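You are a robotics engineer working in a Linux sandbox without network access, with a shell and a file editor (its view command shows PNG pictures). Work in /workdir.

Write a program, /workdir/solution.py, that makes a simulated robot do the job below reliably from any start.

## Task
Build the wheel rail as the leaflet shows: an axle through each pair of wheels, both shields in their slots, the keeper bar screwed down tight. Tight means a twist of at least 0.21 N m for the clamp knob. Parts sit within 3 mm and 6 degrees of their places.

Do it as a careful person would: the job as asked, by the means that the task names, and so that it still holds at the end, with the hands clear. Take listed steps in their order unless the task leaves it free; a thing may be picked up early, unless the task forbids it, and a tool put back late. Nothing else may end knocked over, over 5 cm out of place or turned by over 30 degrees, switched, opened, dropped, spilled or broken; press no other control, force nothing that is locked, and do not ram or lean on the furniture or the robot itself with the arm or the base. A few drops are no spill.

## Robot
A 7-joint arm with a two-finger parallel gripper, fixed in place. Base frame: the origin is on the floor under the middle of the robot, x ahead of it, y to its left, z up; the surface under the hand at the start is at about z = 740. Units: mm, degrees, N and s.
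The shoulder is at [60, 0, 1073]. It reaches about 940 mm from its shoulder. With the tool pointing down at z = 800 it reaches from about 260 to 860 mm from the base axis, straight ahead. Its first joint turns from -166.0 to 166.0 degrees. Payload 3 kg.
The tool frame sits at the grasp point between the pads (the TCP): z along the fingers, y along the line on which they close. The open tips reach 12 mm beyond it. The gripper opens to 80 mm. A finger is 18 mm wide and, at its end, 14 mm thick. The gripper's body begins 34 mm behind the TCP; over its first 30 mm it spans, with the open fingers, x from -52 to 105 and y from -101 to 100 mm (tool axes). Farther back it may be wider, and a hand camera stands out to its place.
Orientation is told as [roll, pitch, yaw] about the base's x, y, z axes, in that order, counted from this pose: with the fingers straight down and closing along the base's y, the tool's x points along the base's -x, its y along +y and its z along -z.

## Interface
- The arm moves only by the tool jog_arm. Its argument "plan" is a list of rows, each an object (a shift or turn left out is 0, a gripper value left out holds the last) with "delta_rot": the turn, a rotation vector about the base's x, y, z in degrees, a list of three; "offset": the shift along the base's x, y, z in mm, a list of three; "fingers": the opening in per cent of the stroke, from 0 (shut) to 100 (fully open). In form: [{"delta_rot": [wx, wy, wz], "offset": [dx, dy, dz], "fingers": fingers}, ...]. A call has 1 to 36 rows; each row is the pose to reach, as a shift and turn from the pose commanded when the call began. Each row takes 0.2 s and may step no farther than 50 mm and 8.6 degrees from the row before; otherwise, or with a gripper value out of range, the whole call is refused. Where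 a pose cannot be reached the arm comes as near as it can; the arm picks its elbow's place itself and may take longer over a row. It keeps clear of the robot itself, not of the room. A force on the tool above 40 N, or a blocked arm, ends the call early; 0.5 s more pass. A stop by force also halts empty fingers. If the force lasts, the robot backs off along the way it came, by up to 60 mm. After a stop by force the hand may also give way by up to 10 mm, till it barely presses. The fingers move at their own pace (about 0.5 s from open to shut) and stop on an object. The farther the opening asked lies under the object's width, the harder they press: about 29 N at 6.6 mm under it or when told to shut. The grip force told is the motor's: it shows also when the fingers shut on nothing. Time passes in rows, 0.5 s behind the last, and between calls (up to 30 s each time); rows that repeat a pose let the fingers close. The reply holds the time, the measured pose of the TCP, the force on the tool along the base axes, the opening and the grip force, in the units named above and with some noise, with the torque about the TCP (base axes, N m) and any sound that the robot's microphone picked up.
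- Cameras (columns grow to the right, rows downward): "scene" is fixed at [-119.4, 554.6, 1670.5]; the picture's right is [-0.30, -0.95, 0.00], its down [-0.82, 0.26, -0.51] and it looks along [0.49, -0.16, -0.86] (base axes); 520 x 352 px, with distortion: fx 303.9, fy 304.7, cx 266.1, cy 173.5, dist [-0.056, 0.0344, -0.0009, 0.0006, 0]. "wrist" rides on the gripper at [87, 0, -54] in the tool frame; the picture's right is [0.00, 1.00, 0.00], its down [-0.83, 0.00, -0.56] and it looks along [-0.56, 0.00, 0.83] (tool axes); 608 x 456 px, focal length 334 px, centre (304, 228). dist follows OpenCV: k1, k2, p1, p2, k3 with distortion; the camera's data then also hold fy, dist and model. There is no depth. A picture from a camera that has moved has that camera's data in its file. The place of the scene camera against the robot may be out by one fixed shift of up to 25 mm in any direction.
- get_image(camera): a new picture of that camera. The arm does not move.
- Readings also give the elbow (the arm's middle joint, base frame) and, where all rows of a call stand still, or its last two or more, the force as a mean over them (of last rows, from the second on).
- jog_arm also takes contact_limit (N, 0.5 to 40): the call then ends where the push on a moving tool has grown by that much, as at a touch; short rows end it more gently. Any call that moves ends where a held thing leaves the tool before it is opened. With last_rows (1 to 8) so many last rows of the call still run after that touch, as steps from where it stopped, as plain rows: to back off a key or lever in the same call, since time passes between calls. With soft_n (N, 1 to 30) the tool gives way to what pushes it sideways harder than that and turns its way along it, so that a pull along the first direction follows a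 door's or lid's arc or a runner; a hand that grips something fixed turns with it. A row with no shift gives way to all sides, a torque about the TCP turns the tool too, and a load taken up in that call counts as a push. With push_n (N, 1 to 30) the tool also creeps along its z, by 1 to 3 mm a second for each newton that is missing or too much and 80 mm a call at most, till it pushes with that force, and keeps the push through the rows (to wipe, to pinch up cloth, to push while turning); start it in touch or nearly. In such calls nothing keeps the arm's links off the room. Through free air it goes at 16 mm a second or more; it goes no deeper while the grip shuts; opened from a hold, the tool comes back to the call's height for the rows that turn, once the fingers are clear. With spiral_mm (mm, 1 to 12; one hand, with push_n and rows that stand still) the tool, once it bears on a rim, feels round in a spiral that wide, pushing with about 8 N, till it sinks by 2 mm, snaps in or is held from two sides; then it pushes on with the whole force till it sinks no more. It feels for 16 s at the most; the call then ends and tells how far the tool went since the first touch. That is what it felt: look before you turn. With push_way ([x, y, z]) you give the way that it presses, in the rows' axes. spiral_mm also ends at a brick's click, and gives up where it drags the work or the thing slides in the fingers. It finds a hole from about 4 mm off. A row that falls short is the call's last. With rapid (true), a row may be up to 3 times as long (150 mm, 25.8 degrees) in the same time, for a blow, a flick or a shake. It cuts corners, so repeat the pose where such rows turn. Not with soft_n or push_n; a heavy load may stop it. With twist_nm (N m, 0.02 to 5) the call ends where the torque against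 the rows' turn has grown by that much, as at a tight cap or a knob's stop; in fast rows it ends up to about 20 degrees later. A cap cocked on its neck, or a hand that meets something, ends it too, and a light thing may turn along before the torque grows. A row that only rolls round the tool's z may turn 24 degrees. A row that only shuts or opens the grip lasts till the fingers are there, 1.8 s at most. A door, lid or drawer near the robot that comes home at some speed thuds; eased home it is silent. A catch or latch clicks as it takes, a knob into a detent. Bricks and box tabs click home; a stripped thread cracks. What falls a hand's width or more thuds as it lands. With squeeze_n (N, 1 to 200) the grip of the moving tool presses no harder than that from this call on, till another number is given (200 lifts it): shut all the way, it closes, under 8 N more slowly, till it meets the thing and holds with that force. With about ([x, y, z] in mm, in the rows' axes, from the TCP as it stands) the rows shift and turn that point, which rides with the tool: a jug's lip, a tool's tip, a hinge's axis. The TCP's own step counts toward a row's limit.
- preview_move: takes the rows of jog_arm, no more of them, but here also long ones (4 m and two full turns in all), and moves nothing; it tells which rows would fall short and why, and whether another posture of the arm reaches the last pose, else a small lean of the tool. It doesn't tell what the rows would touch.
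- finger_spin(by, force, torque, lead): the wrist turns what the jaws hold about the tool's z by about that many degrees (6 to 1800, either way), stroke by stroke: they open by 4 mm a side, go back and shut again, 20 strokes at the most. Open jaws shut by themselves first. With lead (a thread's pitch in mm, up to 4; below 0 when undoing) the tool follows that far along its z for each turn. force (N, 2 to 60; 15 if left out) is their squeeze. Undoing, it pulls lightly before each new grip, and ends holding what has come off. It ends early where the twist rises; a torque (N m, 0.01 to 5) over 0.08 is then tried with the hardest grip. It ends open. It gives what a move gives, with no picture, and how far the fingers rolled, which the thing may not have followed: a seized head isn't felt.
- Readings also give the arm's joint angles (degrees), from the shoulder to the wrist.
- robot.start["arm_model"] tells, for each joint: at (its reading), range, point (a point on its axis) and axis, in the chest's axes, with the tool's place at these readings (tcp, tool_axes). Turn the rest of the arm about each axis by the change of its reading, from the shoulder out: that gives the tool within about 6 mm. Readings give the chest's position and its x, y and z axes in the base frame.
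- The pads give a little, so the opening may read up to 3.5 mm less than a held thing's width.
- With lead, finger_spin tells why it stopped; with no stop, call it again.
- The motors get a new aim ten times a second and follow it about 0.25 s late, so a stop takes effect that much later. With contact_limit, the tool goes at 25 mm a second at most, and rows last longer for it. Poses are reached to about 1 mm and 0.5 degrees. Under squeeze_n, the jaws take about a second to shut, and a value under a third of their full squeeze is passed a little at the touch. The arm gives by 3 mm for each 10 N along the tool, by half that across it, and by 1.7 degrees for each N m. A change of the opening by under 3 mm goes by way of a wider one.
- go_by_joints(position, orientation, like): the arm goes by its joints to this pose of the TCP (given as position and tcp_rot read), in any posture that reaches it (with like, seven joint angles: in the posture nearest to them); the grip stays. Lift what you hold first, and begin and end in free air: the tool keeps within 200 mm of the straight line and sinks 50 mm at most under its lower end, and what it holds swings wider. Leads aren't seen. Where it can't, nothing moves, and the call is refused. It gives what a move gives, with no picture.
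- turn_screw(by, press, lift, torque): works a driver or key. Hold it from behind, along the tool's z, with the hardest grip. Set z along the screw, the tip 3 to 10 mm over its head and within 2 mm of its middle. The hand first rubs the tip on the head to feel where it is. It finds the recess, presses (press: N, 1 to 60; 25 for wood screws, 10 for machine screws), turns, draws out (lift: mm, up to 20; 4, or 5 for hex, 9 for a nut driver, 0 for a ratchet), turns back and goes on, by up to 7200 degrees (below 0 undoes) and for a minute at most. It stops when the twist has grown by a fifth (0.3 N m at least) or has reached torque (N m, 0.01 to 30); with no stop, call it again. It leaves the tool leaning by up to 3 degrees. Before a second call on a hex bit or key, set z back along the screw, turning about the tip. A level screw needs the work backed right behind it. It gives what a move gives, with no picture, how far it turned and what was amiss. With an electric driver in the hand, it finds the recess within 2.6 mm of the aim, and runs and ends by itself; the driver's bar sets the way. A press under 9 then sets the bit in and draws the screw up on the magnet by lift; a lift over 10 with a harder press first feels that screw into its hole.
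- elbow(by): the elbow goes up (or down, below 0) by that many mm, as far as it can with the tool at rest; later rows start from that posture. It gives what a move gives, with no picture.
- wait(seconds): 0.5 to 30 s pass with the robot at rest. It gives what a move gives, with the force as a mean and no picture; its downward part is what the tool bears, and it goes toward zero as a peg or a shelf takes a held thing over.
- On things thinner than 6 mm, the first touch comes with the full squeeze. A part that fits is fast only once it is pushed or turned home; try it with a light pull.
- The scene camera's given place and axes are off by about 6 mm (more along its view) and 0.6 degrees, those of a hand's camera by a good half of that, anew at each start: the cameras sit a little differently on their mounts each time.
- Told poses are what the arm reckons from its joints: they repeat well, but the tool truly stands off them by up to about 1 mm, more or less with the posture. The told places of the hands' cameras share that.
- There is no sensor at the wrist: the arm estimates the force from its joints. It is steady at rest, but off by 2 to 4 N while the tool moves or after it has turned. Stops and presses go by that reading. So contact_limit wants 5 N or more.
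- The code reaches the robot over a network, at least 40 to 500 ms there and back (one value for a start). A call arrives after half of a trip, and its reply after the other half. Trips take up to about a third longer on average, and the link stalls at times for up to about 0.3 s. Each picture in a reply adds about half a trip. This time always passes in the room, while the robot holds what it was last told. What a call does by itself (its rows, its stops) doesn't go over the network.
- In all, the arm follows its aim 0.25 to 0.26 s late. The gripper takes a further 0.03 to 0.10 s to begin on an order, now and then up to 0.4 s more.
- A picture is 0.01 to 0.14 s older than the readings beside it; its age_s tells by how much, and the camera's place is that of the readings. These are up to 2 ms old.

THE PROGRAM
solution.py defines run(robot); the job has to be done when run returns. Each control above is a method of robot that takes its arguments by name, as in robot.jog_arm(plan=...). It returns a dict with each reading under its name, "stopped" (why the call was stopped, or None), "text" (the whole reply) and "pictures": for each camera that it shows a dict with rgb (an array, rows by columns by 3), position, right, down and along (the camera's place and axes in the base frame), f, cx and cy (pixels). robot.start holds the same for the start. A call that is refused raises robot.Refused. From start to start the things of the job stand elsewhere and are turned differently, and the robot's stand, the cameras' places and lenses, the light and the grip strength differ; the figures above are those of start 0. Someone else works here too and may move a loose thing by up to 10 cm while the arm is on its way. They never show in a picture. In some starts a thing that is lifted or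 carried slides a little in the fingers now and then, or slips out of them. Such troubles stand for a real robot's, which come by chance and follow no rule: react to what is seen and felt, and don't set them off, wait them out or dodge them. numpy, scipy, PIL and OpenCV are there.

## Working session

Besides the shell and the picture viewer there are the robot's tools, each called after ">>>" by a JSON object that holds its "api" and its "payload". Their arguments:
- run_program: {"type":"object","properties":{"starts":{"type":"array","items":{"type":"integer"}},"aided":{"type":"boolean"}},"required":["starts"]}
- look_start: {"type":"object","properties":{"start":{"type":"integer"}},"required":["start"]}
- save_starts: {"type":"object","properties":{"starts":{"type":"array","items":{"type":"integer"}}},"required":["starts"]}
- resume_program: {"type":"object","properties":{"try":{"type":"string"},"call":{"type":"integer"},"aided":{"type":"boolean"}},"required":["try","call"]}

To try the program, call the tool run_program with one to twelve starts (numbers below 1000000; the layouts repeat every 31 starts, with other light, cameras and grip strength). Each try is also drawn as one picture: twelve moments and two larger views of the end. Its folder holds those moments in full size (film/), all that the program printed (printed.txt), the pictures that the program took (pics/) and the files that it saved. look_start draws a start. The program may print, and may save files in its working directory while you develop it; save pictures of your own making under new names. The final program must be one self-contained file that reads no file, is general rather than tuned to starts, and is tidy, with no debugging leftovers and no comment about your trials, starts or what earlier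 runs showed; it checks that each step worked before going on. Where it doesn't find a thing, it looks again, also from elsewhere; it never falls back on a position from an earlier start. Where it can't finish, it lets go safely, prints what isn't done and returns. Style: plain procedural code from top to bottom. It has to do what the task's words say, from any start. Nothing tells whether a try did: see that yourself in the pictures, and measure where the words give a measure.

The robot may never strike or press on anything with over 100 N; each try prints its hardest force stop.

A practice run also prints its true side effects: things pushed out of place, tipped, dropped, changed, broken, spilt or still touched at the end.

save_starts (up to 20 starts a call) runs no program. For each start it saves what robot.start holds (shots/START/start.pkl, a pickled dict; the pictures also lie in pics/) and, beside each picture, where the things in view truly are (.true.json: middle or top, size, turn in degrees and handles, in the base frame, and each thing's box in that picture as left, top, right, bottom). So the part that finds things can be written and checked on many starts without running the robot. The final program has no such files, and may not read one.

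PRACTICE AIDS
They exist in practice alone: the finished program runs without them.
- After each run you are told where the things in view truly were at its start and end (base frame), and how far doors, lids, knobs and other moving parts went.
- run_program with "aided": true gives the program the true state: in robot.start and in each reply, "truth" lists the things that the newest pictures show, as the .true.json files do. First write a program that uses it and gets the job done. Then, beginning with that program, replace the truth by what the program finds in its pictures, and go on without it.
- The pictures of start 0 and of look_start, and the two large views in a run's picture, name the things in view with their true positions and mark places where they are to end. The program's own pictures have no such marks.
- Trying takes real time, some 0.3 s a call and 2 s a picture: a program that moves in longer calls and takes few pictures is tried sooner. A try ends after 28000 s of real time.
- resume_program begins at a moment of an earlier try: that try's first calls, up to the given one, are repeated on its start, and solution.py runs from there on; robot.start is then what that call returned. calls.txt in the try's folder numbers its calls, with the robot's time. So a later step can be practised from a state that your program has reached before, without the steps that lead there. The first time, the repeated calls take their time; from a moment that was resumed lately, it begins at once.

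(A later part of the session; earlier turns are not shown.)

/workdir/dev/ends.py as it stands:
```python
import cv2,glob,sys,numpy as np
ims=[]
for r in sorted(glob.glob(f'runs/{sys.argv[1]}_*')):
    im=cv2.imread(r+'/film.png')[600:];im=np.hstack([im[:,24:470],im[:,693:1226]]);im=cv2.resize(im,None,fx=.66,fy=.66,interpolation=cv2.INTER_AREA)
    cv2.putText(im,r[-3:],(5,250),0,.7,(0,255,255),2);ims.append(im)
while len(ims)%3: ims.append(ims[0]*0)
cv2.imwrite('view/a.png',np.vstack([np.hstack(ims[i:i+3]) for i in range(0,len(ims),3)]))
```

>>> {"api": "run_program", "payload": {"starts": [180,181,182,183,184,185,186,187,188,189,190,191]}}

```text
start 180: the program ran to its end; ended at 767 s after 392 calls; force stops 0; side effects: side shield on the floor; picture: runs/060_start180/film.png
truly, at the start (base frame, mm): wheel rail frame middle [451.0, 517.0, 764.0], turned 125.0 degrees; rail wheel middle [58.0, 692.0, 779.0], turned -43.0 degrees; rail wheel middle [122.0, 632.0, 779.0], turned -43.0 degrees; rail wheel middle [101.0, 737.0, 779.0], turned -43.0 degrees; rail wheel middle [165.0, 677.0, 779.0], turned -43.0 degrees; rail wheel middle [144.0, 782.0, 779.0], turned -43.0 degrees; rail wheel middle [208.0, 722.0, 779.0], turned -43.0 degrees; rail wheel middle [186.0, 828.0, 779.0], turned -43.0 degrees; rail wheel middle [250.0, 767.0, 779.0], turned -43.0 degrees; steel axle middle [635.0, 275.0, 766.0], turned -18.0 degrees; steel axle middle [677.0, 261.0, 766.0], turned -18.0 degrees; steel axle middle [719.0, 248.0, 766.0], turned -18.0 degrees; steel axle middle [761.0, 234.0, 766.0], turned -18.0 degrees; side shield middle [287.0, 351.0, 768.0], turned -41.0 degrees; side shield middle [315.0, 383.0, 768.0], turned -41.0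 degrees; keeper bar middle [344.0, 416.0, 764.0], turned -41.0 degrees
truly, at the end (base frame, mm): wheel rail frame middle [451.0, 517.0, 764.0], turned 125.0 degrees; rail wheel middle [449.0, 554.0, 783.0], turned -56.0 degrees; rail wheel middle [414.0, 607.0, 783.0], turned -55.0 degrees; rail wheel middle [486.0, 502.0, 783.0], turned -55.0 degrees; rail wheel middle [381.0, 585.0, 783.0], turned -55.0 degrees; rail wheel middle [454.0, 480.0, 783.0], turned -56.0 degrees; rail wheel middle [418.0, 532.0, 783.0], turned -55.0 degrees; rail wheel middle [489.0, 426.0, 783.0], turned -55.0 degrees; rail wheel middle [521.0, 449.0, 783.0], turned -55.0 degrees; side shield middle [493.0, 546.0, 775.0], turned -55.0 degrees; keeper bar middle [344.0, 416.0, 764.0], turned -41.0 degrees; clamp knob middle [697.0, 171.0, 759.0], turned -143.0 degrees; clamp knob middle [456.0, 162.0, 751.0], turned -78.0 degrees; axle board middle [683.0, 207.0, 753.0], turned -18.0 degrees
Trouble: the shield has slipped out of the fingers.
Trouble: the shield is nowhere to be seen.
Trouble: the shield is nowhere to be seen.
Not built in: shield, keeper, knob, knob

start 181: the program ran to its end; ended at 859 s after 392 calls; force stops 0; side effects: none; picture: runs/060_start181/film.png
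truly, at the start (base frame, mm): wheel rail frame middle [459.0, 409.0, 764.0], turned -46.0 degrees; rail wheel middle [107.0, 712.0, 779.0], turned -79.0 degrees; rail wheel middle [124.0, 625.0, 779.0], turned -79.0 degrees; rail wheel middle [168.0, 724.0, 779.0], turned -79.0 degrees; rail wheel middle [185.0, 637.0, 779.0], turned -79.0 degrees; rail wheel middle [229.0, 736.0, 779.0], turned -79.0 degrees; rail wheel middle [246.0, 649.0, 779.0], turned -79.0 degrees; rail wheel middle [290.0, 748.0, 779.0], turned -79.0 degrees; rail wheel middle [307.0, 661.0, 779.0], turned -79.0 degrees; steel axle middle [653.0, 203.0, 766.0], turned -45.0 degrees; steel axle middle [684.0, 171.0, 766.0], turned -45.0 degrees; steel axle middle [715.0, 140.0, 766.0], turned -45.0 degrees; steel axle middle [746.0, 109.0, 766.0], turned -45.0 degrees; side shield middle [313.0, 265.0, 768.0], turned -48.0 degrees; side shield middle [344.0, 293.0, 768.0], turned -48.0 degrees; keeper bar middle [377.0, 322.0, 764.0], turned -48.0 degrees
truly, at the end (base frame, mm): wheel rail frame middle [459.0, 409.0, 764.0], turned -46.0 degrees; rail wheel middle [496.0, 400.0, 783.0], turned -46.0 degrees; rail wheel middle [406.0, 492.0, 783.0], turned -46.0 degrees; rail wheel middle [466.0, 372.0, 783.0], turned -46.0 degrees; rail wheel middle [378.0, 464.0, 783.0], turned -46.0 degrees; rail wheel middle [539.0, 353.0, 783.0], turned -46.0 degrees; rail wheel middle [450.0, 446.0, 783.0], turned -46.0 degrees; rail wheel middle [511.0, 326.0, 783.0], turned -46.0 degrees; rail wheel middle [422.0, 418.0, 783.0], turned -46.0 degrees; steel axle middle [436.0, 432.0, 784.0], turned -46.0 degrees; steel axle middle [481.0, 386.0, 784.0], turned -46.0 degrees; steel axle middle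 [525.0, 340.0, 784.0], turned -46.0 degrees; side shield middle [422.0, 374.0, 775.0], turned -46.0 degrees; side shield middle [495.0, 444.0, 775.0], turned -46.0 degrees; keeper bar middle [459.0, 409.0, 787.0], turned -46.0 degrees; clamp knob middle [335.0, 538.0, 784.0], turned 106.0 degrees
Trouble: the axle has slipped out of the fingers.
The wheel rail is built.

start 182: the program ran to its end; ended at 866 s after 369 calls; force stops 0; side effects: none; picture: runs/060_start182/film.png
truly, at the start (base frame, mm): wheel rail frame middle [430.0, 467.0, 764.0], turned -46.0 degrees; rail wheel middle [45.0, 667.0, 779.0], turned -37.0 degrees; rail wheel middle [115.0, 614.0, 779.0], turned -37.0 degrees; rail wheel middle [82.0, 716.0, 779.0], turned -37.0 degrees; rail wheel middle [153.0, 663.0, 779.0], turned -37.0 degrees; rail wheel middle [120.0, 765.0, 779.0], turned -37.0 degrees; rail wheel middle [190.0, 712.0, 779.0], turned -37.0 degrees; rail wheel middle [157.0, 815.0, 779.0], turned -37.0 degrees; rail wheel middle [227.0, 762.0, 779.0], turned -37.0 degrees; steel axle middle [547.0, 238.0, 766.0], turned -45.0 degrees; steel axle middle [578.0, 207.0, 766.0], turned -45.0 degrees; steel axle middle [609.0, 176.0, 766.0], turned -45.0 degrees; steel axle middle [640.0, 145.0, 766.0], turned -45.0 degrees; side shield middle [246.0, 290.0, 768.0], turned -41.0 degrees; side shield middle [274.0, 322.0, 768.0], turned -41.0 degrees; keeper bar middle [184.0, 264.0, 759.0], turned -44.0 degrees
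truly, at the end (base frame, mm): wheel rail frame middle [431.0, 466.0, 764.0], turned -46.0 degrees; rail wheel middle [350.0, 523.0, 783.0], turned -46.0 degrees; rail wheel middle [379.0, 550.0, 783.0], turned -46.0 degrees; rail wheel middle [394.0, 477.0, 783.0], turned -46.0 degrees; rail wheel middle [423.0, 504.0, 783.0], turned -46.0 degrees; rail wheel middle [438.0, 430.0, 783.0], turned -47.0 degrees; rail wheel middle [467.0, 457.0, 783.0], turned -47.0 degrees; rail wheel middle [483.0, 384.0, 783.0], turned -47.0 degrees; rail wheel middle [511.0, 411.0, 783.0], turned -47.0 degrees; steel axle middle [409.0, 490.0, 784.0], turned -46.0 degrees; steel axle middle [453.0, 443.0, 784.0], turned -47.0 degrees; steel axle middle [497.0, 397.0, 784.0], turned -47.0 degrees; side shield middle [394.0, 431.0, 775.0], turned -46.0 degrees; side shield middle [467.0, 501.0, 775.0], turned -46.0 degrees; keeper bar middle [430.0, 467.0, 787.0], turned -46.0 degrees; clamp knob middle [553.0, 337.0, 784.0], turned -53.0 degrees
The wheel rail is built.

start 183: the program ran to its end; ended at 800 s after 385 calls; force stops 0; side effects: none; picture: runs/060_start183/film.png
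truly, at the start (base frame, mm): wheel rail frame middle [353.0, 443.0, 764.0], turned -53.0 degrees; rail wheel middle [47.0, 648.0, 779.0], turned -43.0 degrees; rail wheel middle [112.0, 589.0, 779.0], turned -43.0 degrees; rail wheel middle [89.0, 694.0, 779.0], turned -43.0 degrees; rail wheel middle [154.0, 634.0, 779.0], turned -43.0 degrees; rail wheel middle [131.0, 740.0, 779.0], turned -43.0 degrees; rail wheel middle [196.0, 680.0, 779.0], turned -43.0 degrees; rail wheel middle [173.0, 785.0, 779.0], turned -43.0 degrees; rail wheel middle [238.0, 725.0, 779.0], turned -43.0 degrees; steel axle middle [578.0, 222.0, 766.0], turned -54.0 degrees; steel axle middle [604.0, 187.0, 766.0], turned -54.0 degrees; steel axle middle [630.0, 151.0, 766.0], turned -54.0 degrees; steel axle middle [656.0, 116.0, 766.0], turned -54.0 degrees; side shield middle [224.0, 268.0, 768.0], turned -44.0 degrees; side shield middle [253.0, 298.0, 768.0], turned -44.0 degrees; keeper bar middle [284.0, 330.0, 764.0], turned -44.0 degrees
truly, at the end (base frame, mm): wheel rail frame middle [353.0, 443.0, 764.0], turned -53.0 degrees; rail wheel middle [349.0, 480.0, 783.0], turned -53.0 degrees; rail wheel middle [311.0, 531.0, 783.0], turned -53.0 degrees; rail wheel middle [388.0, 429.0, 783.0], turned -53.0 degrees; rail wheel middle [280.0, 508.0, 783.0], turned -53.0 degrees; rail wheel middle [357.0, 406.0, 783.0], turned -53.0 degrees; rail wheel middle [318.0, 457.0, 783.0], turned -53.0 degrees; rail wheel middle [395.0, 354.0, 783.0], turned -53.0 degrees; rail wheel middle [427.0, 378.0, 783.0], turned -53.0 degrees; steel axle middle [334.0, 469.0, 784.0], turned -53.0 degrees; steel axle middle [373.0, 417.0, 784.0], turned -53.0 degrees; steel axle middle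 [411.0, 366.0, 784.0], turned -53.0 degrees; side shield middle [312.0, 412.0, 775.0], turned -53.0 degrees; side shield middle [393.0, 473.0, 775.0], turned -53.0 degrees; keeper bar middle [354.0, 442.0, 787.0], turned -53.0 degrees; clamp knob middle [246.0, 585.0, 784.0], turned 105.0 degrees
Trouble: the shield has slipped out of the fingers.
The wheel rail is built.

start 184: the program ran to its end; ended at 813 s after 365 calls; force stops 0; side effects: none; picture: runs/060_start184/film.png
truly, at the start (base frame, mm): wheel rail frame middle [536.0, 478.0, 764.0], turned -47.0 degrees; rail wheel middle [108.0, 650.0, 779.0], turned -68.0 degrees; rail wheel middle [140.0, 568.0, 779.0], turned -68.0 degrees; rail wheel middle [166.0, 673.0, 779.0], turned -68.0 degrees; rail wheel middle [198.0, 591.0, 779.0], turned -68.0 degrees; rail wheel middle [223.0, 695.0, 779.0], turned -68.0 degrees; rail wheel middle [256.0, 614.0, 779.0], turned -68.0 degrees; rail wheel middle [281.0, 718.0, 779.0], turned -68.0 degrees; rail wheel middle [313.0, 636.0, 779.0], turned -68.0 degrees; steel axle middle [669.0, 240.0, 766.0], turned -44.0 degrees; steel axle middle [701.0, 210.0, 766.0], turned -44.0 degrees; steel axle middle [732.0, 179.0, 766.0], turned -44.0 degrees; steel axle middle [764.0, 149.0, 766.0], turned -44.0 degrees; side shield middle [376.0, 296.0, 768.0], turned -49.0 degrees; side shield middle [408.0, 324.0, 768.0], turned -49.0 degrees; keeper bar middle [441.0, 353.0, 764.0], turned -49.0 degrees
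truly, at the end (base frame, mm): wheel rail frame middle [536.0, 478.0, 764.0], turned -47.0 degrees; rail wheel middle [500.0, 488.0, 783.0], turned -47.0 degrees; rail wheel middle [485.0, 562.0, 783.0], turned -47.0 degrees; rail wheel middle [573.0, 468.0, 783.0], turned -47.0 degrees; rail wheel middle [456.0, 535.0, 783.0], turned -47.0 degrees; rail wheel middle [616.0, 422.0, 783.0], turned -47.0 degrees; rail wheel middle [528.0, 515.0, 783.0], turned -47.0 degrees; rail wheel middle [587.0, 395.0, 783.0], turned -47.0 degrees; rail wheel middle [543.0, 441.0, 783.0], turned -47.0 degrees; steel axle middle [514.0, 502.0, 784.0], turned -47.0 degrees; steel axle middle [559.0, 455.0, 784.0], turned -47.0 degrees; steel axle middle [601.0, 409.0, 784.0], turned -47.0 degrees; side shield middle [499.0, 443.0, 775.0], turned -47.0 degrees; side shield middle [572.0, 513.0, 775.0], turned -47.0 degrees; keeper bar middle [537.0, 478.0, 787.0], turned -47.0 degrees; clamp knob middle [414.0, 608.0, 784.0], turned -127.0 degrees
The wheel rail is built.

start 185: the program ran to its end; ended at 743 s after 365 calls; force stops 0; side effects: none; picture: runs/060_start185/film.png
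truly, at the start (base frame, mm): wheel rail frame middle [464.0, 482.0, 764.0], turned -57.0 degrees; rail wheel middle [57.0, 643.0, 779.0], turned -58.0 degrees; rail wheel middle [103.0, 568.0, 779.0], turned -58.0 degrees; rail wheel middle [109.0, 676.0, 779.0], turned -58.0 degrees; rail wheel middle [155.0, 601.0, 779.0], turned -58.0 degrees; rail wheel middle [162.0, 708.0, 779.0], turned -58.0 degrees; rail wheel middle [208.0, 633.0, 779.0], turned -58.0 degrees; rail wheel middle [215.0, 741.0, 779.0], turned -58.0 degrees; rail wheel middle [261.0, 666.0, 779.0], turned -58.0 degrees; steel axle middle [689.0, 286.0, 766.0], turned -32.0 degrees; steel axle middle [726.0, 263.0, 766.0], turned -32.0 degrees; steel axle middle [763.0, 239.0, 766.0], turned -32.0 degrees; steel axle middle [800.0, 216.0, 766.0], turned -32.0 degrees; side shield middle [299.0, 310.0, 768.0], turned -46.0 degrees; side shield middle [329.0, 339.0, 768.0], turned -46.0 degrees; keeper bar middle [360.0, 370.0, 764.0], turned -46.0 degrees
truly, at the end (base frame, mm): wheel rail frame middle [464.0, 482.0, 764.0], turned -57.0 degrees; rail wheel middle [463.0, 520.0, 783.0], turned -57.0 degrees; rail wheel middle [429.0, 573.0, 783.0], turned -57.0 degrees; rail wheel middle [498.0, 466.0, 783.0], turned -57.0 degrees; rail wheel middle [396.0, 552.0, 783.0], turned -57.0 degrees; rail wheel middle [533.0, 413.0, 783.0], turned -57.0 degrees; rail wheel middle [429.0, 498.0, 783.0], turned -57.0 degrees; rail wheel middle [500.0, 391.0, 783.0], turned -57.0 degrees; rail wheel middle [466.0, 445.0, 783.0], turned -57.0 degrees; steel axle middle [447.0, 509.0, 784.0], turned -57.0 degrees; steel axle middle [482.0, 455.0, 784.0], turned -57.0 degrees; steel axle middle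 [516.0, 402.0, 784.0], turned -57.0 degrees; side shield middle [422.0, 455.0, 775.0], turned -57.0 degrees; side shield middle [506.0, 510.0, 775.0], turned -57.0 degrees; keeper bar middle [464.0, 482.0, 787.0], turned -57.0 degrees; clamp knob middle [561.0, 333.0, 784.0], turned 115.0 degrees
The wheel rail is built.

start 186: the program ran to its end; ended at 814 s after 379 calls; force stops 0; side effects: none; picture: runs/060_start186/film.png
truly, at the start (base frame, mm): wheel rail frame middle [472.0, 481.0, 764.0], turned -40.0 degrees; rail wheel middle [56.0, 639.0, 779.0], turned -61.0 degrees; rail wheel middle [99.0, 562.0, 779.0], turned -61.0 degrees; rail wheel middle [110.0, 669.0, 779.0], turned -61.0 degrees; rail wheel middle [153.0, 593.0, 779.0], turned -61.0 degrees; rail wheel middle [164.0, 700.0, 779.0], turned -61.0 degrees; rail wheel middle [207.0, 623.0, 779.0], turned -61.0 degrees; rail wheel middle [218.0, 730.0, 779.0], turned -61.0 degrees; rail wheel middle [261.0, 653.0, 779.0], turned -61.0 degrees; steel axle middle [594.0, 249.0, 766.0], turned -43.0 degrees; steel axle middle [626.0, 219.0, 766.0], turned -43.0 degrees; steel axle middle [659.0, 189.0, 766.0], turned -43.0 degrees; steel axle middle [691.0, 159.0, 766.0], turned -43.0 degrees; side shield middle [287.0, 287.0, 768.0], turned -45.0 degrees; side shield middle [317.0, 317.0, 768.0], turned -45.0 degrees; keeper bar middle [392.0, 389.0, 759.0], turned 140.0 degrees
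truly, at the end (base frame, mm): wheel rail frame middle [472.0, 481.0, 764.0], turned -40.0 degrees; rail wheel middle [461.0, 516.0, 783.0], turned -41.0 degrees; rail wheel middle [412.0, 558.0, 783.0], turned -40.0 degrees; rail wheel middle [510.0, 475.0, 783.0], turned -40.0 degrees; rail wheel middle [387.0, 528.0, 783.0], turned -40.0 degrees; rail wheel middle [559.0, 434.0, 783.0], turned -40.0 degrees; rail wheel middle [436.0, 487.0, 783.0], turned -41.0 degrees; rail wheel middle [533.0, 404.0, 783.0], turned -40.0 degrees; rail wheel middle [484.0, 445.0, 783.0], turned -40.0 degrees; steel axle middle [448.0, 502.0, 784.0], turned -41.0 degrees; steel axle middle [496.0, 459.0, 784.0], turned -40.0 degrees; steel axle middle [546.0, 419.0, 784.0], turned -40.0 degrees; side shield middle [440.0, 442.0, 775.0], turned -40.0 degrees; side shield middle [506.0, 519.0, 775.0], turned -40.0 degrees; keeper bar middle [472.0, 480.0, 787.0], turned 140.0 degrees; clamp knob middle [337.0, 596.0, 784.0], turned -8.0 degrees
Trouble: the wheel does not go into its cradle.
The wheel rail is built.

start 187: the program ran to its end; ended at 807 s after 369 calls; force stops 0; side effects: none; picture: runs/060_start187/film.png
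truly, at the start (base frame, mm): wheel rail frame middle [451.0, 481.0, 764.0], turned -44.0 degrees; rail wheel middle [16.0, 562.0, 779.0], turned -33.0 degrees; rail wheel middle [89.0, 514.0, 779.0], turned -33.0 degrees; rail wheel middle [49.0, 614.0, 779.0], turned -33.0 degrees; rail wheel middle [123.0, 566.0, 779.0], turned -33.0 degrees; rail wheel middle [83.0, 666.0, 779.0], turned -33.0 degrees; rail wheel middle [157.0, 618.0, 779.0], turned -33.0 degrees; rail wheel middle [117.0, 718.0, 779.0], turned -33.0 degrees; rail wheel middle [191.0, 670.0, 779.0], turned -33.0 degrees; steel axle middle [699.0, 290.0, 766.0], turned -49.0 degrees; steel axle middle [728.0, 257.0, 766.0], turned -49.0 degrees; steel axle middle [756.0, 224.0, 766.0], turned -49.0 degrees; steel axle middle [785.0, 190.0, 766.0], turned -49.0 degrees; side shield middle [274.0, 285.0, 768.0], turned -46.0 degrees; side shield middle [305.0, 314.0, 768.0], turned -46.0 degrees; keeper bar middle [336.0, 344.0, 764.0], turned -46.0 degrees
truly, at the end (base frame, mm): wheel rail frame middle [452.0, 481.0, 764.0], turned -44.0 degrees; rail wheel middle [369.0, 533.0, 783.0], turned -44.0 degrees; rail wheel middle [396.0, 562.0, 783.0], turned -44.0 degrees; rail wheel middle [415.0, 489.0, 783.0], turned -44.0 degrees; rail wheel middle [442.0, 518.0, 783.0], turned -44.0 degrees; rail wheel middle [462.0, 445.0, 783.0], turned -44.0 degrees; rail wheel middle [488.0, 473.0, 783.0], turned -44.0 degrees; rail wheel middle [508.0, 401.0, 783.0], turned -44.0 degrees; rail wheel middle [535.0, 430.0, 783.0], turned -44.0 degrees; steel axle middle [429.0, 503.0, 784.0], turned -44.0 degrees; steel axle middle [475.0, 459.0, 784.0], turned -44.0 degrees; steel axle middle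 [522.0, 416.0, 784.0], turned -44.0 degrees; side shield middle [417.0, 444.0, 775.0], turned -44.0 degrees; side shield middle [487.0, 517.0, 775.0], turned -44.0 degrees; keeper bar middle [451.0, 481.0, 787.0], turned -44.0 degrees; clamp knob middle [580.0, 358.0, 784.0], turned 166.0 degrees
The wheel rail is built.

start 188: the program ran to its end; ended at 855 s after 371 calls; force stops 0; side effects: none; picture: runs/060_start188/film.png
truly, at the start (base frame, mm): wheel rail frame middle [524.0, 416.0, 764.0], turned 140.0 degrees; rail wheel middle [120.0, 554.0, 779.0], turned -45.0 degrees; rail wheel middle [182.0, 492.0, 779.0], turned -45.0 degrees; rail wheel middle [164.0, 598.0, 779.0], turned -45.0 degrees; rail wheel middle [226.0, 536.0, 779.0], turned -45.0 degrees; rail wheel middle [207.0, 642.0, 779.0], turned -45.0 degrees; rail wheel middle [270.0, 580.0, 779.0], turned -45.0 degrees; rail wheel middle [251.0, 686.0, 779.0], turned -45.0 degrees; rail wheel middle [313.0, 624.0, 779.0], turned -45.0 degrees; steel axle middle [762.0, 260.0, 766.0], turned -58.0 degrees; steel axle middle [785.0, 223.0, 766.0], turned -58.0 degrees; steel axle middle [809.0, 186.0, 766.0], turned -58.0 degrees; steel axle middle [832.0, 148.0, 766.0], turned -58.0 degrees; side shield middle [329.0, 270.0, 768.0], turned -42.0 degrees; side shield middle [357.0, 301.0, 768.0], turned -42.0 degrees; keeper bar middle [386.0, 334.0, 764.0], turned -42.0 degrees
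truly, at the end (base frame, mm): wheel rail frame middle [524.0, 415.0, 764.0], turned 140.0 degrees; rail wheel middle [437.0, 462.0, 783.0], turned -40.0 degrees; rail wheel middle [463.0, 492.0, 783.0], turned -40.0 degrees; rail wheel middle [487.0, 421.0, 783.0], turned -40.0 degrees; rail wheel middle [512.0, 451.0, 783.0], turned -40.0 degrees; rail wheel middle [536.0, 379.0, 783.0], turned -40.0 degrees; rail wheel middle [561.0, 410.0, 783.0], turned -40.0 degrees; rail wheel middle [585.0, 339.0, 783.0], turned -40.0 degrees; rail wheel middle [611.0, 370.0, 783.0], turned -40.0 degrees; steel axle middle [499.0, 436.0, 784.0], turned -40.0 degrees; steel axle middle [549.0, 395.0, 784.0], turned -40.0 degrees; steel axle middle [598.0, 354.0, 784.0], turned -40.0 degrees; side shield middle [491.0, 377.0, 775.0], turned -40.0 degrees; side shield middle [556.0, 454.0, 775.0], turned -40.0 degrees; keeper bar middle [524.0, 415.0, 787.0], turned -40.0 degrees; clamp knob middle [661.0, 302.0, 784.0], turned 52.0 degrees
The wheel rail is built.

start 189: the program ran to its end; ended at 808 s after 372 calls; force stops 0; side effects: none; picture: runs/060_start189/film.png
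truly, at the start (base frame, mm): wheel rail frame middle [380.0, 471.0, 764.0], turned 153.0 degrees; rail wheel middle [33.0, 762.0, 779.0], turned -75.0 degrees; rail wheel middle [55.0, 677.0, 779.0], turned -75.0 degrees; rail wheel middle [93.0, 778.0, 779.0], turned -75.0 degrees; rail wheel middle [115.0, 693.0, 779.0], turned -75.0 degrees; rail wheel middle [153.0, 794.0, 779.0], turned -75.0 degrees; rail wheel middle [175.0, 709.0, 779.0], turned -75.0 degrees; rail wheel middle [213.0, 809.0, 779.0], turned -75.0 degrees; rail wheel middle [235.0, 724.0, 779.0], turned -75.0 degrees; steel axle middle [547.0, 238.0, 766.0], turned -45.0 degrees; steel axle middle [578.0, 207.0, 766.0], turned -45.0 degrees; steel axle middle [609.0, 176.0, 766.0], turned -45.0 degrees; steel axle middle [640.0, 145.0, 766.0], turned -45.0 degrees; side shield middle [217.0, 254.0, 768.0], turned -46.0 degrees; side shield middle [247.0, 284.0, 768.0], turned -46.0 degrees; keeper bar middle [279.0, 314.0, 764.0], turned -46.0 degrees
truly, at the end (base frame, mm): wheel rail frame middle [379.0, 470.0, 764.0], turned 153.0 degrees; rail wheel middle [417.0, 473.0, 783.0], turned -27.0 degrees; rail wheel middle [303.0, 533.0, 783.0], turned -28.0 degrees; rail wheel middle [399.0, 439.0, 783.0], turned -27.0 degrees; rail wheel middle [285.0, 498.0, 783.0], turned -28.0 degrees; rail wheel middle [474.0, 445.0, 783.0], turned -27.0 degrees; rail wheel middle [360.0, 503.0, 783.0], turned -27.0 degrees; rail wheel middle [456.0, 410.0, 783.0], turned -27.0 degrees; rail wheel middle [341.0, 467.0, 783.0], turned -27.0 degrees; steel axle middle [351.0, 486.0, 784.0], turned -27.0 degrees; steel axle middle [408.0, 456.0, 784.0], turned -27.0 degrees; steel axle middle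 [465.0, 427.0, 784.0], turned -27.0 degrees; side shield middle [356.0, 426.0, 775.0], turned -27.0 degrees; side shield middle [402.0, 515.0, 775.0], turned -27.0 degrees; keeper bar middle [380.0, 470.0, 787.0], turned -27.0 degrees; clamp knob middle [537.0, 388.0, 784.0], turned 61.0 degrees
The wheel rail is built.

start 190: the program ran to its end; ended at 838 s after 419 calls; force stops 0; side effects: none; picture: runs/060_start190/film.png
truly, at the start (base frame, mm): wheel rail frame middle [571.0, 461.0, 764.0], turned -39.0 degrees; rail wheel middle [184.0, 682.0, 779.0], turned -49.0 degrees; rail wheel middle [241.0, 616.0, 779.0], turned -49.0 degrees; rail wheel middle [231.0, 723.0, 779.0], turned -49.0 degrees; rail wheel middle [288.0, 656.0, 779.0], turned -49.0 degrees; rail wheel middle [278.0, 763.0, 779.0], turned -49.0 degrees; rail wheel middle [335.0, 697.0, 779.0], turned -49.0 degrees; rail wheel middle [325.0, 804.0, 779.0], turned -49.0 degrees; rail wheel middle [382.0, 737.0, 779.0], turned -49.0 degrees; steel axle middle [688.0, 238.0, 766.0], turned -45.0 degrees; steel axle middle [720.0, 207.0, 766.0], turned -45.0 degrees; steel axle middle [751.0, 176.0, 766.0], turned -45.0 degrees; steel axle middle [782.0, 145.0, 766.0], turned -45.0 degrees; side shield middle [341.0, 280.0, 768.0], turned -43.0 degrees; side shield middle [369.0, 311.0, 768.0], turned -43.0 degrees; keeper bar middle [399.0, 343.0, 764.0], turned -43.0 degrees
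truly, at the end (base frame, mm): wheel rail frame middle [570.0, 460.0, 764.0], turned -40.0 degrees; rail wheel middle [484.0, 506.0, 783.0], turned -40.0 degrees; rail wheel middle [509.0, 536.0, 783.0], turned -40.0 degrees; rail wheel middle [533.0, 466.0, 783.0], turned -40.0 degrees; rail wheel middle [558.0, 496.0, 783.0], turned -40.0 degrees; rail wheel middle [582.0, 424.0, 783.0], turned -40.0 degrees; rail wheel middle [608.0, 455.0, 783.0], turned -40.0 degrees; rail wheel middle [632.0, 384.0, 783.0], turned -40.0 degrees; rail wheel middle [657.0, 415.0, 783.0], turned -40.0 degrees; steel axle middle [546.0, 481.0, 784.0], turned -40.0 degrees; steel axle middle [595.0, 439.0, 784.0], turned -40.0 degrees; steel axle middle [644.0, 399.0, 784.0], turned -40.0 degrees; side shield middle [538.0, 422.0, 775.0], turned -40.0 degrees; side shield middle [603.0, 499.0, 775.0], turned -39.0 degrees; keeper bar middle [570.0, 460.0, 787.0], turned -40.0 degrees; clamp knob middle [707.0, 347.0, 784.0], turned 12.0 degrees
Trouble: the axle has slipped out of the fingers.
Trouble: the shield has slipped out of the fingers.
The wheel rail is built.

start 191: the program ran to its end; ended at 863 s after 389 calls; force stops 0; side effects: none; picture: runs/060_start191/film.png
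truly, at the start (base frame, mm): wheel rail frame middle [551.0, 462.0, 764.0], turned -50.0 degrees; rail wheel middle [90.0, 555.0, 779.0], turned -42.0 degrees; rail wheel middle [155.0, 496.0, 779.0], turned -42.0 degrees; rail wheel middle [131.0, 601.0, 779.0], turned -42.0 degrees; rail wheel middle [197.0, 542.0, 779.0], turned -42.0 degrees; rail wheel middle [173.0, 647.0, 779.0], turned -42.0 degrees; rail wheel middle [238.0, 588.0, 779.0], turned -42.0 degrees; rail wheel middle [214.0, 693.0, 779.0], turned -42.0 degrees; rail wheel middle [280.0, 634.0, 779.0], turned -42.0 degrees; steel axle middle [649.0, 203.0, 766.0], turned -44.0 degrees; steel axle middle [681.0, 172.0, 766.0], turned -44.0 degrees; steel axle middle [713.0, 142.0, 766.0], turned -44.0 degrees; steel axle middle [745.0, 111.0, 766.0], turned -44.0 degrees; side shield middle [350.0, 286.0, 768.0], turned -46.0 degrees; side shield middle [380.0, 315.0, 768.0], turned -46.0 degrees; keeper bar middle [412.0, 346.0, 764.0], turned -46.0 degrees
truly, at the end (base frame, mm): wheel rail frame middle [551.0, 463.0, 764.0], turned -50.0 degrees; rail wheel middle [474.0, 524.0, 783.0], turned -50.0 degrees; rail wheel middle [505.0, 549.0, 783.0], turned -50.0 degrees; rail wheel middle [515.0, 474.0, 783.0], turned -50.0 degrees; rail wheel middle [545.0, 500.0, 783.0], turned -50.0 degrees; rail wheel middle [556.0, 425.0, 783.0], turned -50.0 degrees; rail wheel middle [587.0, 451.0, 783.0], turned -50.0 degrees; rail wheel middle [598.0, 377.0, 783.0], turned -50.0 degrees; rail wheel middle [628.0, 402.0, 783.0], turned -50.0 degrees; steel axle middle [530.0, 487.0, 784.0], turned -50.0 degrees; steel axle middle [572.0, 438.0, 784.0], turned -50.0 degrees; steel axle middle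 [613.0, 390.0, 784.0], turned -50.0 degrees; side shield middle [512.0, 430.0, 775.0], turned -50.0 degrees; side shield middle [590.0, 495.0, 775.0], turned -50.0 degrees; keeper bar middle [551.0, 463.0, 787.0], turned -50.0 degrees; clamp knob middle [436.0, 599.0, 784.0], turned 173.0 degrees
Trouble: the keeper has slipped out of the fingers.
The wheel rail is built.
```

View /workdir/runs/060_start180/film.png

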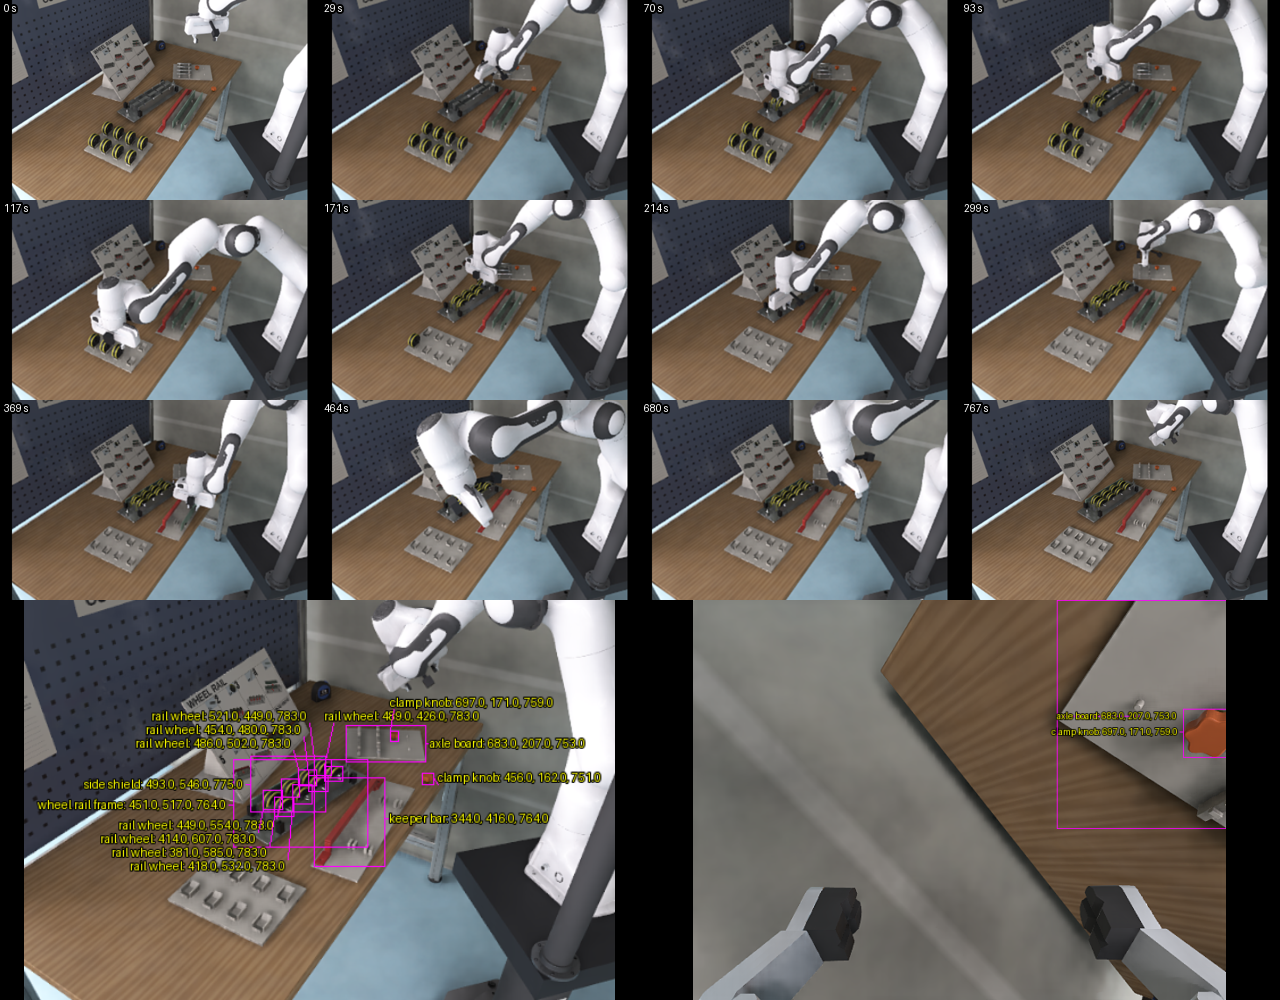

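```bash
cd /workdir && python dev/ends.py 060; ls runs/060_start180 runs/060_start180/pics | head -150; grep -n "" runs/060_start180/calls.txt | cut -c1-220 | sed -n 255,300p
```

```text
runs/060_start180:
calls.txt
film
film.png
pics
printed.txt
solution.py

runs/060_start180/pics:
000_scene.json
000_scene.png
000_wrist.json
000_wrist.png
002_wrist.json
002_wrist.png
005_wrist.json
005_wrist.png
007_wrist.json
007_wrist.png
009_wrist.json
009_wrist.png
012_wrist.json
012_wrist.png
015_wrist.json
015_wrist.png
017_wrist.json
017_wrist.png
020_wrist.json
020_wrist.png
022_wrist.json
022_wrist.png
025_wrist.json
025_wrist.png
032_wrist.json
032_wrist.png
038_wrist.json
038_wrist.png
041_wrist.json
041_wrist.png
048_wrist.json
048_wrist.png
054_wrist.json
054_wrist.png
057_wrist.json
057_wrist.png
064_wrist.json
064_wrist.png
071_wrist.json
071_wrist.png
073_wrist.json
073_wrist.png
081_wrist.json
081_wrist.png
087_wrist.json
087_wrist.png
089_wrist.json
089_wrist.png
097_wrist.json
097_wrist.png
103_wrist.json
103_wrist.png
105_wrist.json
105_wrist.png
112_wrist.json
112_wrist.png
118_wrist.json
118_wrist.png
120_wrist.json
120_wrist.png
127_wrist.json
127_wrist.png
133_wrist.json
133_wrist.png
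135_wrist.json
135_wrist.png
142_wrist.json
142_wrist.png
148_wrist.json
148_wrist.png
150_wrist.json
150_wrist.png
155_wrist.json
155_wrist.png
158_wrist.json
158_wrist.png
174_wrist.json
174_wrist.png
178_wrist.json
178_wrist.png
182_wrist.json
182_wrist.png
197_wrist.json
197_wrist.png
201_wrist.json
201_wrist.png
205_wrist.json
205_wrist.png
220_wrist.json
220_wrist.png
225_wrist.json
225_wrist.png
228_wrist.json
228_wrist.png
243_wrist.json
243_wrist.png
245_wrist.json
245_wrist.png
252_wrist.json
252_wrist.png
262_wrist.json
262_wrist.png
264_wrist.json
264_wrist.png
266_wrist.json
266_wrist.png
275_wrist.json
275_wrist.png
277_wrist.json
277_wrist.png
279_wrist.json
279_wrist.png
282_wrist.json
282_wrist.png
284_wrist.json
284_wrist.png
286_wrist.json
286_wrist.png
288_wrist.json
288_wrist.png
290_wrist.json
290_wrist.png
292_wrist.json
292_wrist.png
295_wrist.json
295_wrist.png
299_wrist.json
299_wrist.png
301_wrist.json
301_wrist.png
303_wrist.json
303_wrist.png
306_wrist.json
306_wrist.png
308_wrist.json
308_wrist.png
310_wrist.json
310_wrist.png
312_wrist.json
312_wrist.png
315_wrist.json
255:255 413.0 s get_image
256:256 414.0 s jog_arm
257:257 415.4 s go_by_joints
258:258 417.1 s jog_arm
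259:259 417.2 s get_image
260:260 431.0 s jog_arm
261:261 431.1 s get_image
262:262 432.9 s jog_arm
263:263 433.0 s get_image
264:264 434.8 s jog_arm
265:265 434.9 s get_image
266:266 447.9 s jog_arm
267:267 447.9 s get_image
268:268 449.7 s jog_arm
269:269 449.8 s get_image
270:270 451.6 s jog_arm
271:271 451.7 s get_image
272:272 464.2 s jog_arm
273:273 464.2 s get_image
274:274 466.9 s jog_arm
275:275 466.9 s get_image
276:276 469.7 s jog_arm
277:277 469.8 s get_image
278:278 472.6 s jog_arm
279:279 472.6 s get_image
280:280 474.9 s jog_arm
281:281 474.9 s get_image
282:282 476.7 s jog_arm
283:283 476.8 s get_image
284:284 481.3 s jog_arm
285:285 481.3 s get_image
286:286 494.1 s jog_arm
287:287 494.1 s get_image
288:288 495.9 s jog_arm
289:289 496.0 s get_image
290:290 497.8 s jog_arm
291:291 497.9 s get_image
292:292 512.6 s jog_arm
293:293 513.7 s go_by_joints
294:294 515.9 s jog_arm
295:295 516.0 s get_image
296:296 517.8 s jog_arm
297:297 517.9 s get_image
298:298 519.7 s jog_arm
299:299 519.8 s get_image
300:300 536.4 s jog_arm
```

```bash
cd /workdir && sed -n 225,262p runs/060_start180/calls.txt; ls runs/060_start180/film; cat src/c_motion.py
```

```text
225 358.0 s get_image
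226 361.1 s jog_arm
227 361.2 s get_image
228 365.1 s jog_arm
229 365.2 s get_image
230 367.1 s jog_arm
231 369.0 s jog_arm
232 370.2 s jog_arm
233 371.5 s jog_arm
234 373.5 s jog_arm
235 374.5 s wait
236 378.1 s jog_arm
237 378.2 s get_image
238 380.0 s jog_arm
239 380.1 s get_image
240 381.9 s jog_arm
241 381.9 s get_image
242 390.6 s jog_arm
243 390.7 s get_image
244 393.7 s jog_arm
245 393.8 s get_image
246 396.0 s jog_arm
247 396.1 s get_image
248 398.5 s jog_arm
249 398.6 s get_image
250 401.0 s jog_arm
251 401.0 s get_image
252 411.0 s jog_arm
253 411.1 s get_image
254 412.9 s jog_arm
255 413.0 s get_image
256 414.0 s jog_arm
257 415.4 s go_by_joints
258 417.1 s jog_arm
259 417.2 s get_image
260 431.0 s jog_arm
261 431.1 s get_image
262 432.9 s jog_arm
00_0s.png
01_29s.png
02_70s.png
03_93s.png
04_117s.png
05_171s.png
06_214s.png
07_299s.png
08_369s.png
09_464s.png
10_680s.png
11_767s.png

# ---------------------------------------------------------------- where the hand can be

DOWN = np.diag([-1.0, 1.0, -1.0, 1.0])
SHOULDER = np.array([60.0, 0.0, 1073.0])
UPPER_ARM, FOREARM = 326.6, 392.8
WRIST_RANGE = (-105, 195)
CARRY_Z = 882


class Trouble(Exception):
    """A step did not go as it should."""


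class Blocked(Trouble):
    """A part cannot be had for now."""


def tool_pose(radius, bearing, z, roll, lean_x, lean_y):
    """The tool's pose from its place, roll and lean, counted round the shoulder."""
    upright = pose(radius, 0, z, roll) @ DOWN
    return pose(*SHOULDER[:2], yaw=bearing) @ moved(upright, 0, (lean_x, lean_y, 0))


def tool_numbers(tool):
    """The reverse of tool_pose."""
    bearing = heading(tool[:3, 3] - SHOULDER)
    local = inv(pose(*SHOULDER[:2], yaw=bearing)) @ tool @ DOWN
    axis = np.cross(UP, local[:3, 2])
    lean = axis / (norm(axis) + 1e-12) * np.degrees(np.arctan2(norm(axis), local[2, 2]))
    middle = np.mean(WRIST_RANGE)
    roll = middle + wrap(heading(turn(-lean) @ local[:3, 0]) - middle)
    return np.array([local[0, 3], bearing, local[2, 3], roll, lean[0], lean[1]])


def distance_out(place):
    return norm((place[:3, 3] - SHOULDER)[:2])


def within_reach(tool):
    """Whether the arm's length and its last two joints allow the pose, with the elbow up."""
    axis = tool[:3, 2]
    last_joint = tool[:3, 3] - 207 * axis - SHOULDER
    across = last_joint - last_joint @ axis * axis
    wrist = last_joint - 88 * across / norm(across)
    stretch, out = norm(wrist), norm(wrist[:2])
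    if not (218 < stretch < 714 and norm(last_joint[:2]) > 230):
        return False
    at_wrist = np.degrees(np.arccos((FOREARM ** 2 + stretch ** 2 - UPPER_ARM ** 2) / (2 * FOREARM * stretch)))
    forearm = pose(yaw=heading(wrist), pitch=at_wrist + 12 - heading((out, wrist[2])))[:3, 0]
    bend = heading((forearm @ axis, forearm @ across / norm(across)))
    missed = any(norm((goal - tool)[:3, 3]) < 60 and norm(turn_between(goal, tool)) < 15 for goal in STATE['missed'])
    roll_left = np.ptp(WRIST_RANGE) / 2 - abs(tool_numbers(tool)[3] - np.mean(WRIST_RANGE))
    return bend > -25 and roll_left > max(0, -1.5 * bend) and not missed


def held():
    return [thing for thing in THINGS if thing['on'] is TOOL]


def too_near(body, other, margin):
    for (shape, place), (other_shape, other_place) in ((body, other), (other, body)):
        points = apply(inv(other_place) @ place, shape['edges'][:, 0])
        points = points[((points > other_shape['low'] - margin) & (points < other_shape['high'] + margin)).all(axis=1)]
        if len(points) and depth_outside(other_shape, points).min() < margin:
            return True
    return False


def bounds(body):
    shape, place = body
    corners = apply(place, shape['box'])
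    return corners.min(axis=0), corners.max(axis=0)


def lowest_point(movers):
    return min(apply(place, shape['edges'][:, 0])[:, 2].min() for shape, place in movers)


def all_clear(movers, without, margin):
    """Whether the bodies keep the margin from all known things but those left out."""
    boxes = [bounds(mover) for mover in movers]
    for body in bodies(without=without):
        low, high = bounds(body)
        for mover, (mover_low, mover_high) in zip(movers, boxes):
            if (mover_low < high + margin).all() and (low < mover_high + margin).all():
                if too_near(mover, body, margin):
                    return False
    return True


def floor_under(place):
    """The height of the bench, or of the board on it, under the place."""
    spot = np.array([[*place[:2, 3], STATE['bench'] + 1]])
    return STATE['bench'] + max([0] + [top for kind, top in BOARD_TOPS.items() if known(the(kind))
                                       and depth_outside(SHAPES[kind], apply(inv(where(the(kind))), spot)) < 0])


def over_bench(tool, margin=15):
    """Whether the hand and the wrist keep inside the bench's ends, where a wall may stand."""
    local = inv(STATE['bench middle']) @ tool
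    hand = abs(apply(local, SHAPES['hand']['edges'][:, 0])[:, 0]).max()
    wrist = abs(apply(local, (0, 0, -230))[0]) + 115
    return max(hand, wrist) + margin < STATE['bench size'][0] / 2


def hand_fits(tool, opening, without=(), margin=0.3):
    hand = finger_bodies(tool, opening) + [(SHAPES['hand'], tool)]
    return (within_reach(tool) and over_bench(tool) and lowest_point(hand) > STATE['bench']
            and all_clear(hand, held() + list(without), margin))


def load_fits(part, tool, margin):
    """Whether the held part keeps the margin from all else and from the robot's column."""
    shape, place = SHAPES[part['kind']], tool @ part['pose']
    from_column = norm((apply(place, shape['box']) - SHOULDER)[:, :2], axis=1).min()
    return from_column > 130 + margin and all_clear([(shape, place)], [part], margin)


# ---------------------------------------------------------------- moving

def note(reply):
    roll, pitch, yaw = reply['tcp_rot']
    TOOL['pose'] = pose(*reply['position'], yaw, pitch, roll) @ DOWN
    STATE['reply'], STATE['opening'] = reply, reply['opening']


def follow(path, openings=None, **options):
    """Runs through the poses, one a row. Returns False where a touch that was asked for ends it."""
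    openings = openings or [None] * len(path)
    for first in range(0, len(path), 36):
        rows = []
        for goal, opening in zip(path[first:first + 36], openings[first:]):
            rows.append({'offset': (goal - STATE['aim'])[:3, 3].tolist(),
                         'delta_rot': turn_between(STATE['aim'], goal).tolist()})
            if opening is not None:
                rows[-1]['fingers'] = min(100.0, opening / 0.8)
        note(STATE['robot'].jog_arm(plan=rows, **options))
        stopped = STATE['reply']['stopped']
        if stopped and 'left the tool' in stopped:
            note(STATE['robot'].wait(seconds=0.5))
            STATE['aim'] = TOOL['pose']
            if not held():
                return follow(path[first:], openings[first:], **options)
        reached = TOOL['pose']
        miss, miss_turn = (reached - goal)[:3, 3], turn_between(goal, reached)
        trace(len(rows), options, miss, miss_turn)  #DEV
        astray = goal is not STATE['aim'] and (norm(miss) > 6 or norm(miss_turn) > 4)
        drift = 0 if 'contact_limit' in options else 0.3
        STATE['aim'] = reached if stopped or astray and drift else moved(goal, drift * miss, drift * miss_turn)
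        for part in held():
            if STATE['opening'] < part['width'] / 3:
                set_place(part, where(part), None)
                lose(part)
                raise Trouble(f"the {part['kind']} has slipped out of the fingers")
        if stopped or astray:
            if 'contact_limit' in options:
                return False
            STATE['mishaps'] += 1
            STATE['missed'] += [] if stopped else [goal]
            raise Blocked(f"a move fell short ({stopped or 'out of reach'})")
    return True


def line(start, goal, step):
    shift, rotation = (goal - start)[:3, 3], turn_between(start, goal)
    count = int(max(norm(shift) / step, norm(rotation) / 7.5)) + 1
    return [moved(start, shift * k / count, rotation * k / count) for k in range(1, count + 1)]


def move(goal, step=30):
    follow(line(STATE['aim'], goal, step) + [goal])


def feel(goal, force=7, step=4):
    """Goes slowly to the goal. Returns False where the tool meets something first."""
    return follow(line(STATE['aim'], goal, step), contact_limit=force)


def set_fingers(opening, **options):
    follow([STATE['aim']] * 2, [opening] * 2, **options)


def raised(tool, z=CARRY_Z):
    return moved(tool, UP * max(0, z - tool[2, 3]))


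def straighten_arm():
    """Brings the elbow back over the arm where it has wandered aside."""
    if abs(STATE['reply']['joint angles'][2]) > 40:
        move(raised(STATE['aim'], 950))
        reply, (_, bearing, _, roll, _, _) = STATE['reply'], tool_numbers(TOOL['pose'])
        with suppress(STATE['robot'].Refused):
            note(STATE['robot'].go_by_joints(position=reply['position'], orientation=reply['tcp_rot'],
                                             like=[bearing, 0, 0, 130, 0, 40, -roll]))
            STATE['aim'] = TOOL['pose']
        log('straightened', reply['joint angles'], STATE['reply']['joint angles'])  #DEV


def arc(start, end, drawn_in):
    """Poses a row apart on a way round the shoulder, drawn in by so much, and up, along half an ellipse."""
    a, b = tool_numbers(start), tool_numbers(end)
    wound = -STATE['reply']['joint angles'][6]
    a[3] = wound + wrap(a[3] - wound)
    count = int(max(abs(b - a)[3] / 16, drawn_in / 20)) + 1
    while True:
        way = []
        for t in np.linspace(0, 1, count + 1):
            along = (1 - np.cos(np.pi * t)) / 2 if drawn_in else t
            swerve = drawn_in * np.sin(np.pi * t)
            way.append(tool_pose(*(a + (b - a) * along + [-swerve, 0, 0.5 * swerve, 0, 0, 0])))
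        longest = max(max(norm((q - p)[:3, 3]) / 45, norm(turn_between(p, q)) / 8) for p, q in zip(way, way[1:]))
        if longest < 1:
            return way
        count = int(count * longest) + 1


def risk_of(way):
    """The share of the way on which the hand has no room, plus that on which what it carries has none."""
    hand = sum(not hand_fits(tool, 80, margin=10) for tool in way[2:-2])
    load = sum(not load_fits(part, tool, margin) for part, tool, margin in product(held(), way[1:-1], (0, 15)))
    return (hand + load) / len(way)


def travel(goal, opening=None):
    """Goes up, round the shoulder and down to the goal, drawing in to pass what stands in the way."""
    if not held() and STATE['reply']['grip_force'] > 5 and STATE['opening'] > 2:
        set_fingers(STATE['opening'] + 6)
    straighten_arm()
    start, end = raised(STATE['aim']), raised(goal)
    ways = []
    for drawn_in in (0, 60, 130, 220):
        way = arc(start, end, drawn_in)
        ways.append((risk_of(way), way))
        if not ways[-1][0]:
            break
    way = min(ways, key=lambda choice: choice[0])[1]
    log('    . ways', np.array([w[0] for w in ways])) if ways[0][0] else 0  #DEV
    path = line(STATE['aim'], start, 30) + way[1:] + line(end, goal, 30) + [goal]
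    rising = len(line(STATE['aim'], start, 30))
    follow(path, [None] * rising + [None if held() else opening] * (len(path) - rising))


def approach(goal, opening):
    """Goes straight to a goal close by, else from above."""
    close_by = norm((goal - STATE['aim'])[:3, 3]) < 45 and norm(turn_between(STATE['aim'], goal)) < 45
    if close_by and STATE['reply']['grip_force'] < 5:
        move(goal)
    else:
        travel(moved(goal, UP * 22), opening)
        if not feel(goal, 9):
            raise Trouble('the fingers met something on the way down')


def snap():
    """A new view from the wrist camera."""
    picture = STATE['robot'].get_image(camera='wrist')['pictures']['wrist']
    tool = TOOL['pose'].copy()
    tool[:3, :3] = camera_axes(picture) @ STATE['told mount'][:3, :3].T
    keep(tool)  #DEV
    return make_view(picture, tool, STATE['opening'])


def camera_axes(picture):
    return Rotation.from_matrix(np.array([picture['right'], picture['down'], picture['along']]).T).as_matrix()


def viewpoints(place, across, height):
    """The tool's poses for a picture of the place that the arm can take, those from straight above first."""
    bearing = heading(place[:3, 3] - SHOULDER)
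    for aside, (pitch, back) in product((0, 20, -20, 35, -35), (
            (26, 0), (26, -60), (15, 50), (0, 120), (-15, 200), (26, 90), (35, -110), (0, 220), (-15, 300))):
        eye = pose(*place[:2, 3], STATE['bench'], bearing, roll=aside) @ pose(-back, 0, height, across, pitch) @ DOWN
        tool = eye @ pose(*-STATE['mount'][:3, 3])
        if hand_fits(tool, 80, margin=8):
            yield tool


def look_from(tool):
    if tool is None:
        raise Blocked('a place to look at is out of reach')
    travel(tool, 80)
    return snap()


def look_down_on(thing, height=255):
    """A picture from above, with a long thing's length across it."""
    place = where(thing)
    across = wrap(heading(place[:3, 0]) + 90 - heading(place[:3, 3] - SHOULDER), 180)
    return look_from(next(viewpoints(place, across * (thing['kind'] in ('frame', 'shield', 'keeper')), height), None))


def look_around(place):
    """Pictures of the place from three points that lie well out of line, and else as near to it as may be."""
    def merit(tools):
        eyes = np.array([(tool @ STATE['mount'] - place)[:3, 3] * [1, 1, 0] for tool in tools])
        sides = eyes - np.roll(eyes, 1, axis=0)
        out_of_line = norm(np.cross(sides[0], sides[1])) / norm(sides, axis=1).max()
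        return min(out_of_line, 105) - norm(eyes) / 6

    tools = list(viewpoints(place, 0, STATE['chance'].uniform(250, 280)))
    tools = max(combinations(tools, 3), key=merit, default=tools)
    return [look_from(tool) for tool in sorted(tools, key=lambda tool: tool_numbers(tool)[1])]
```

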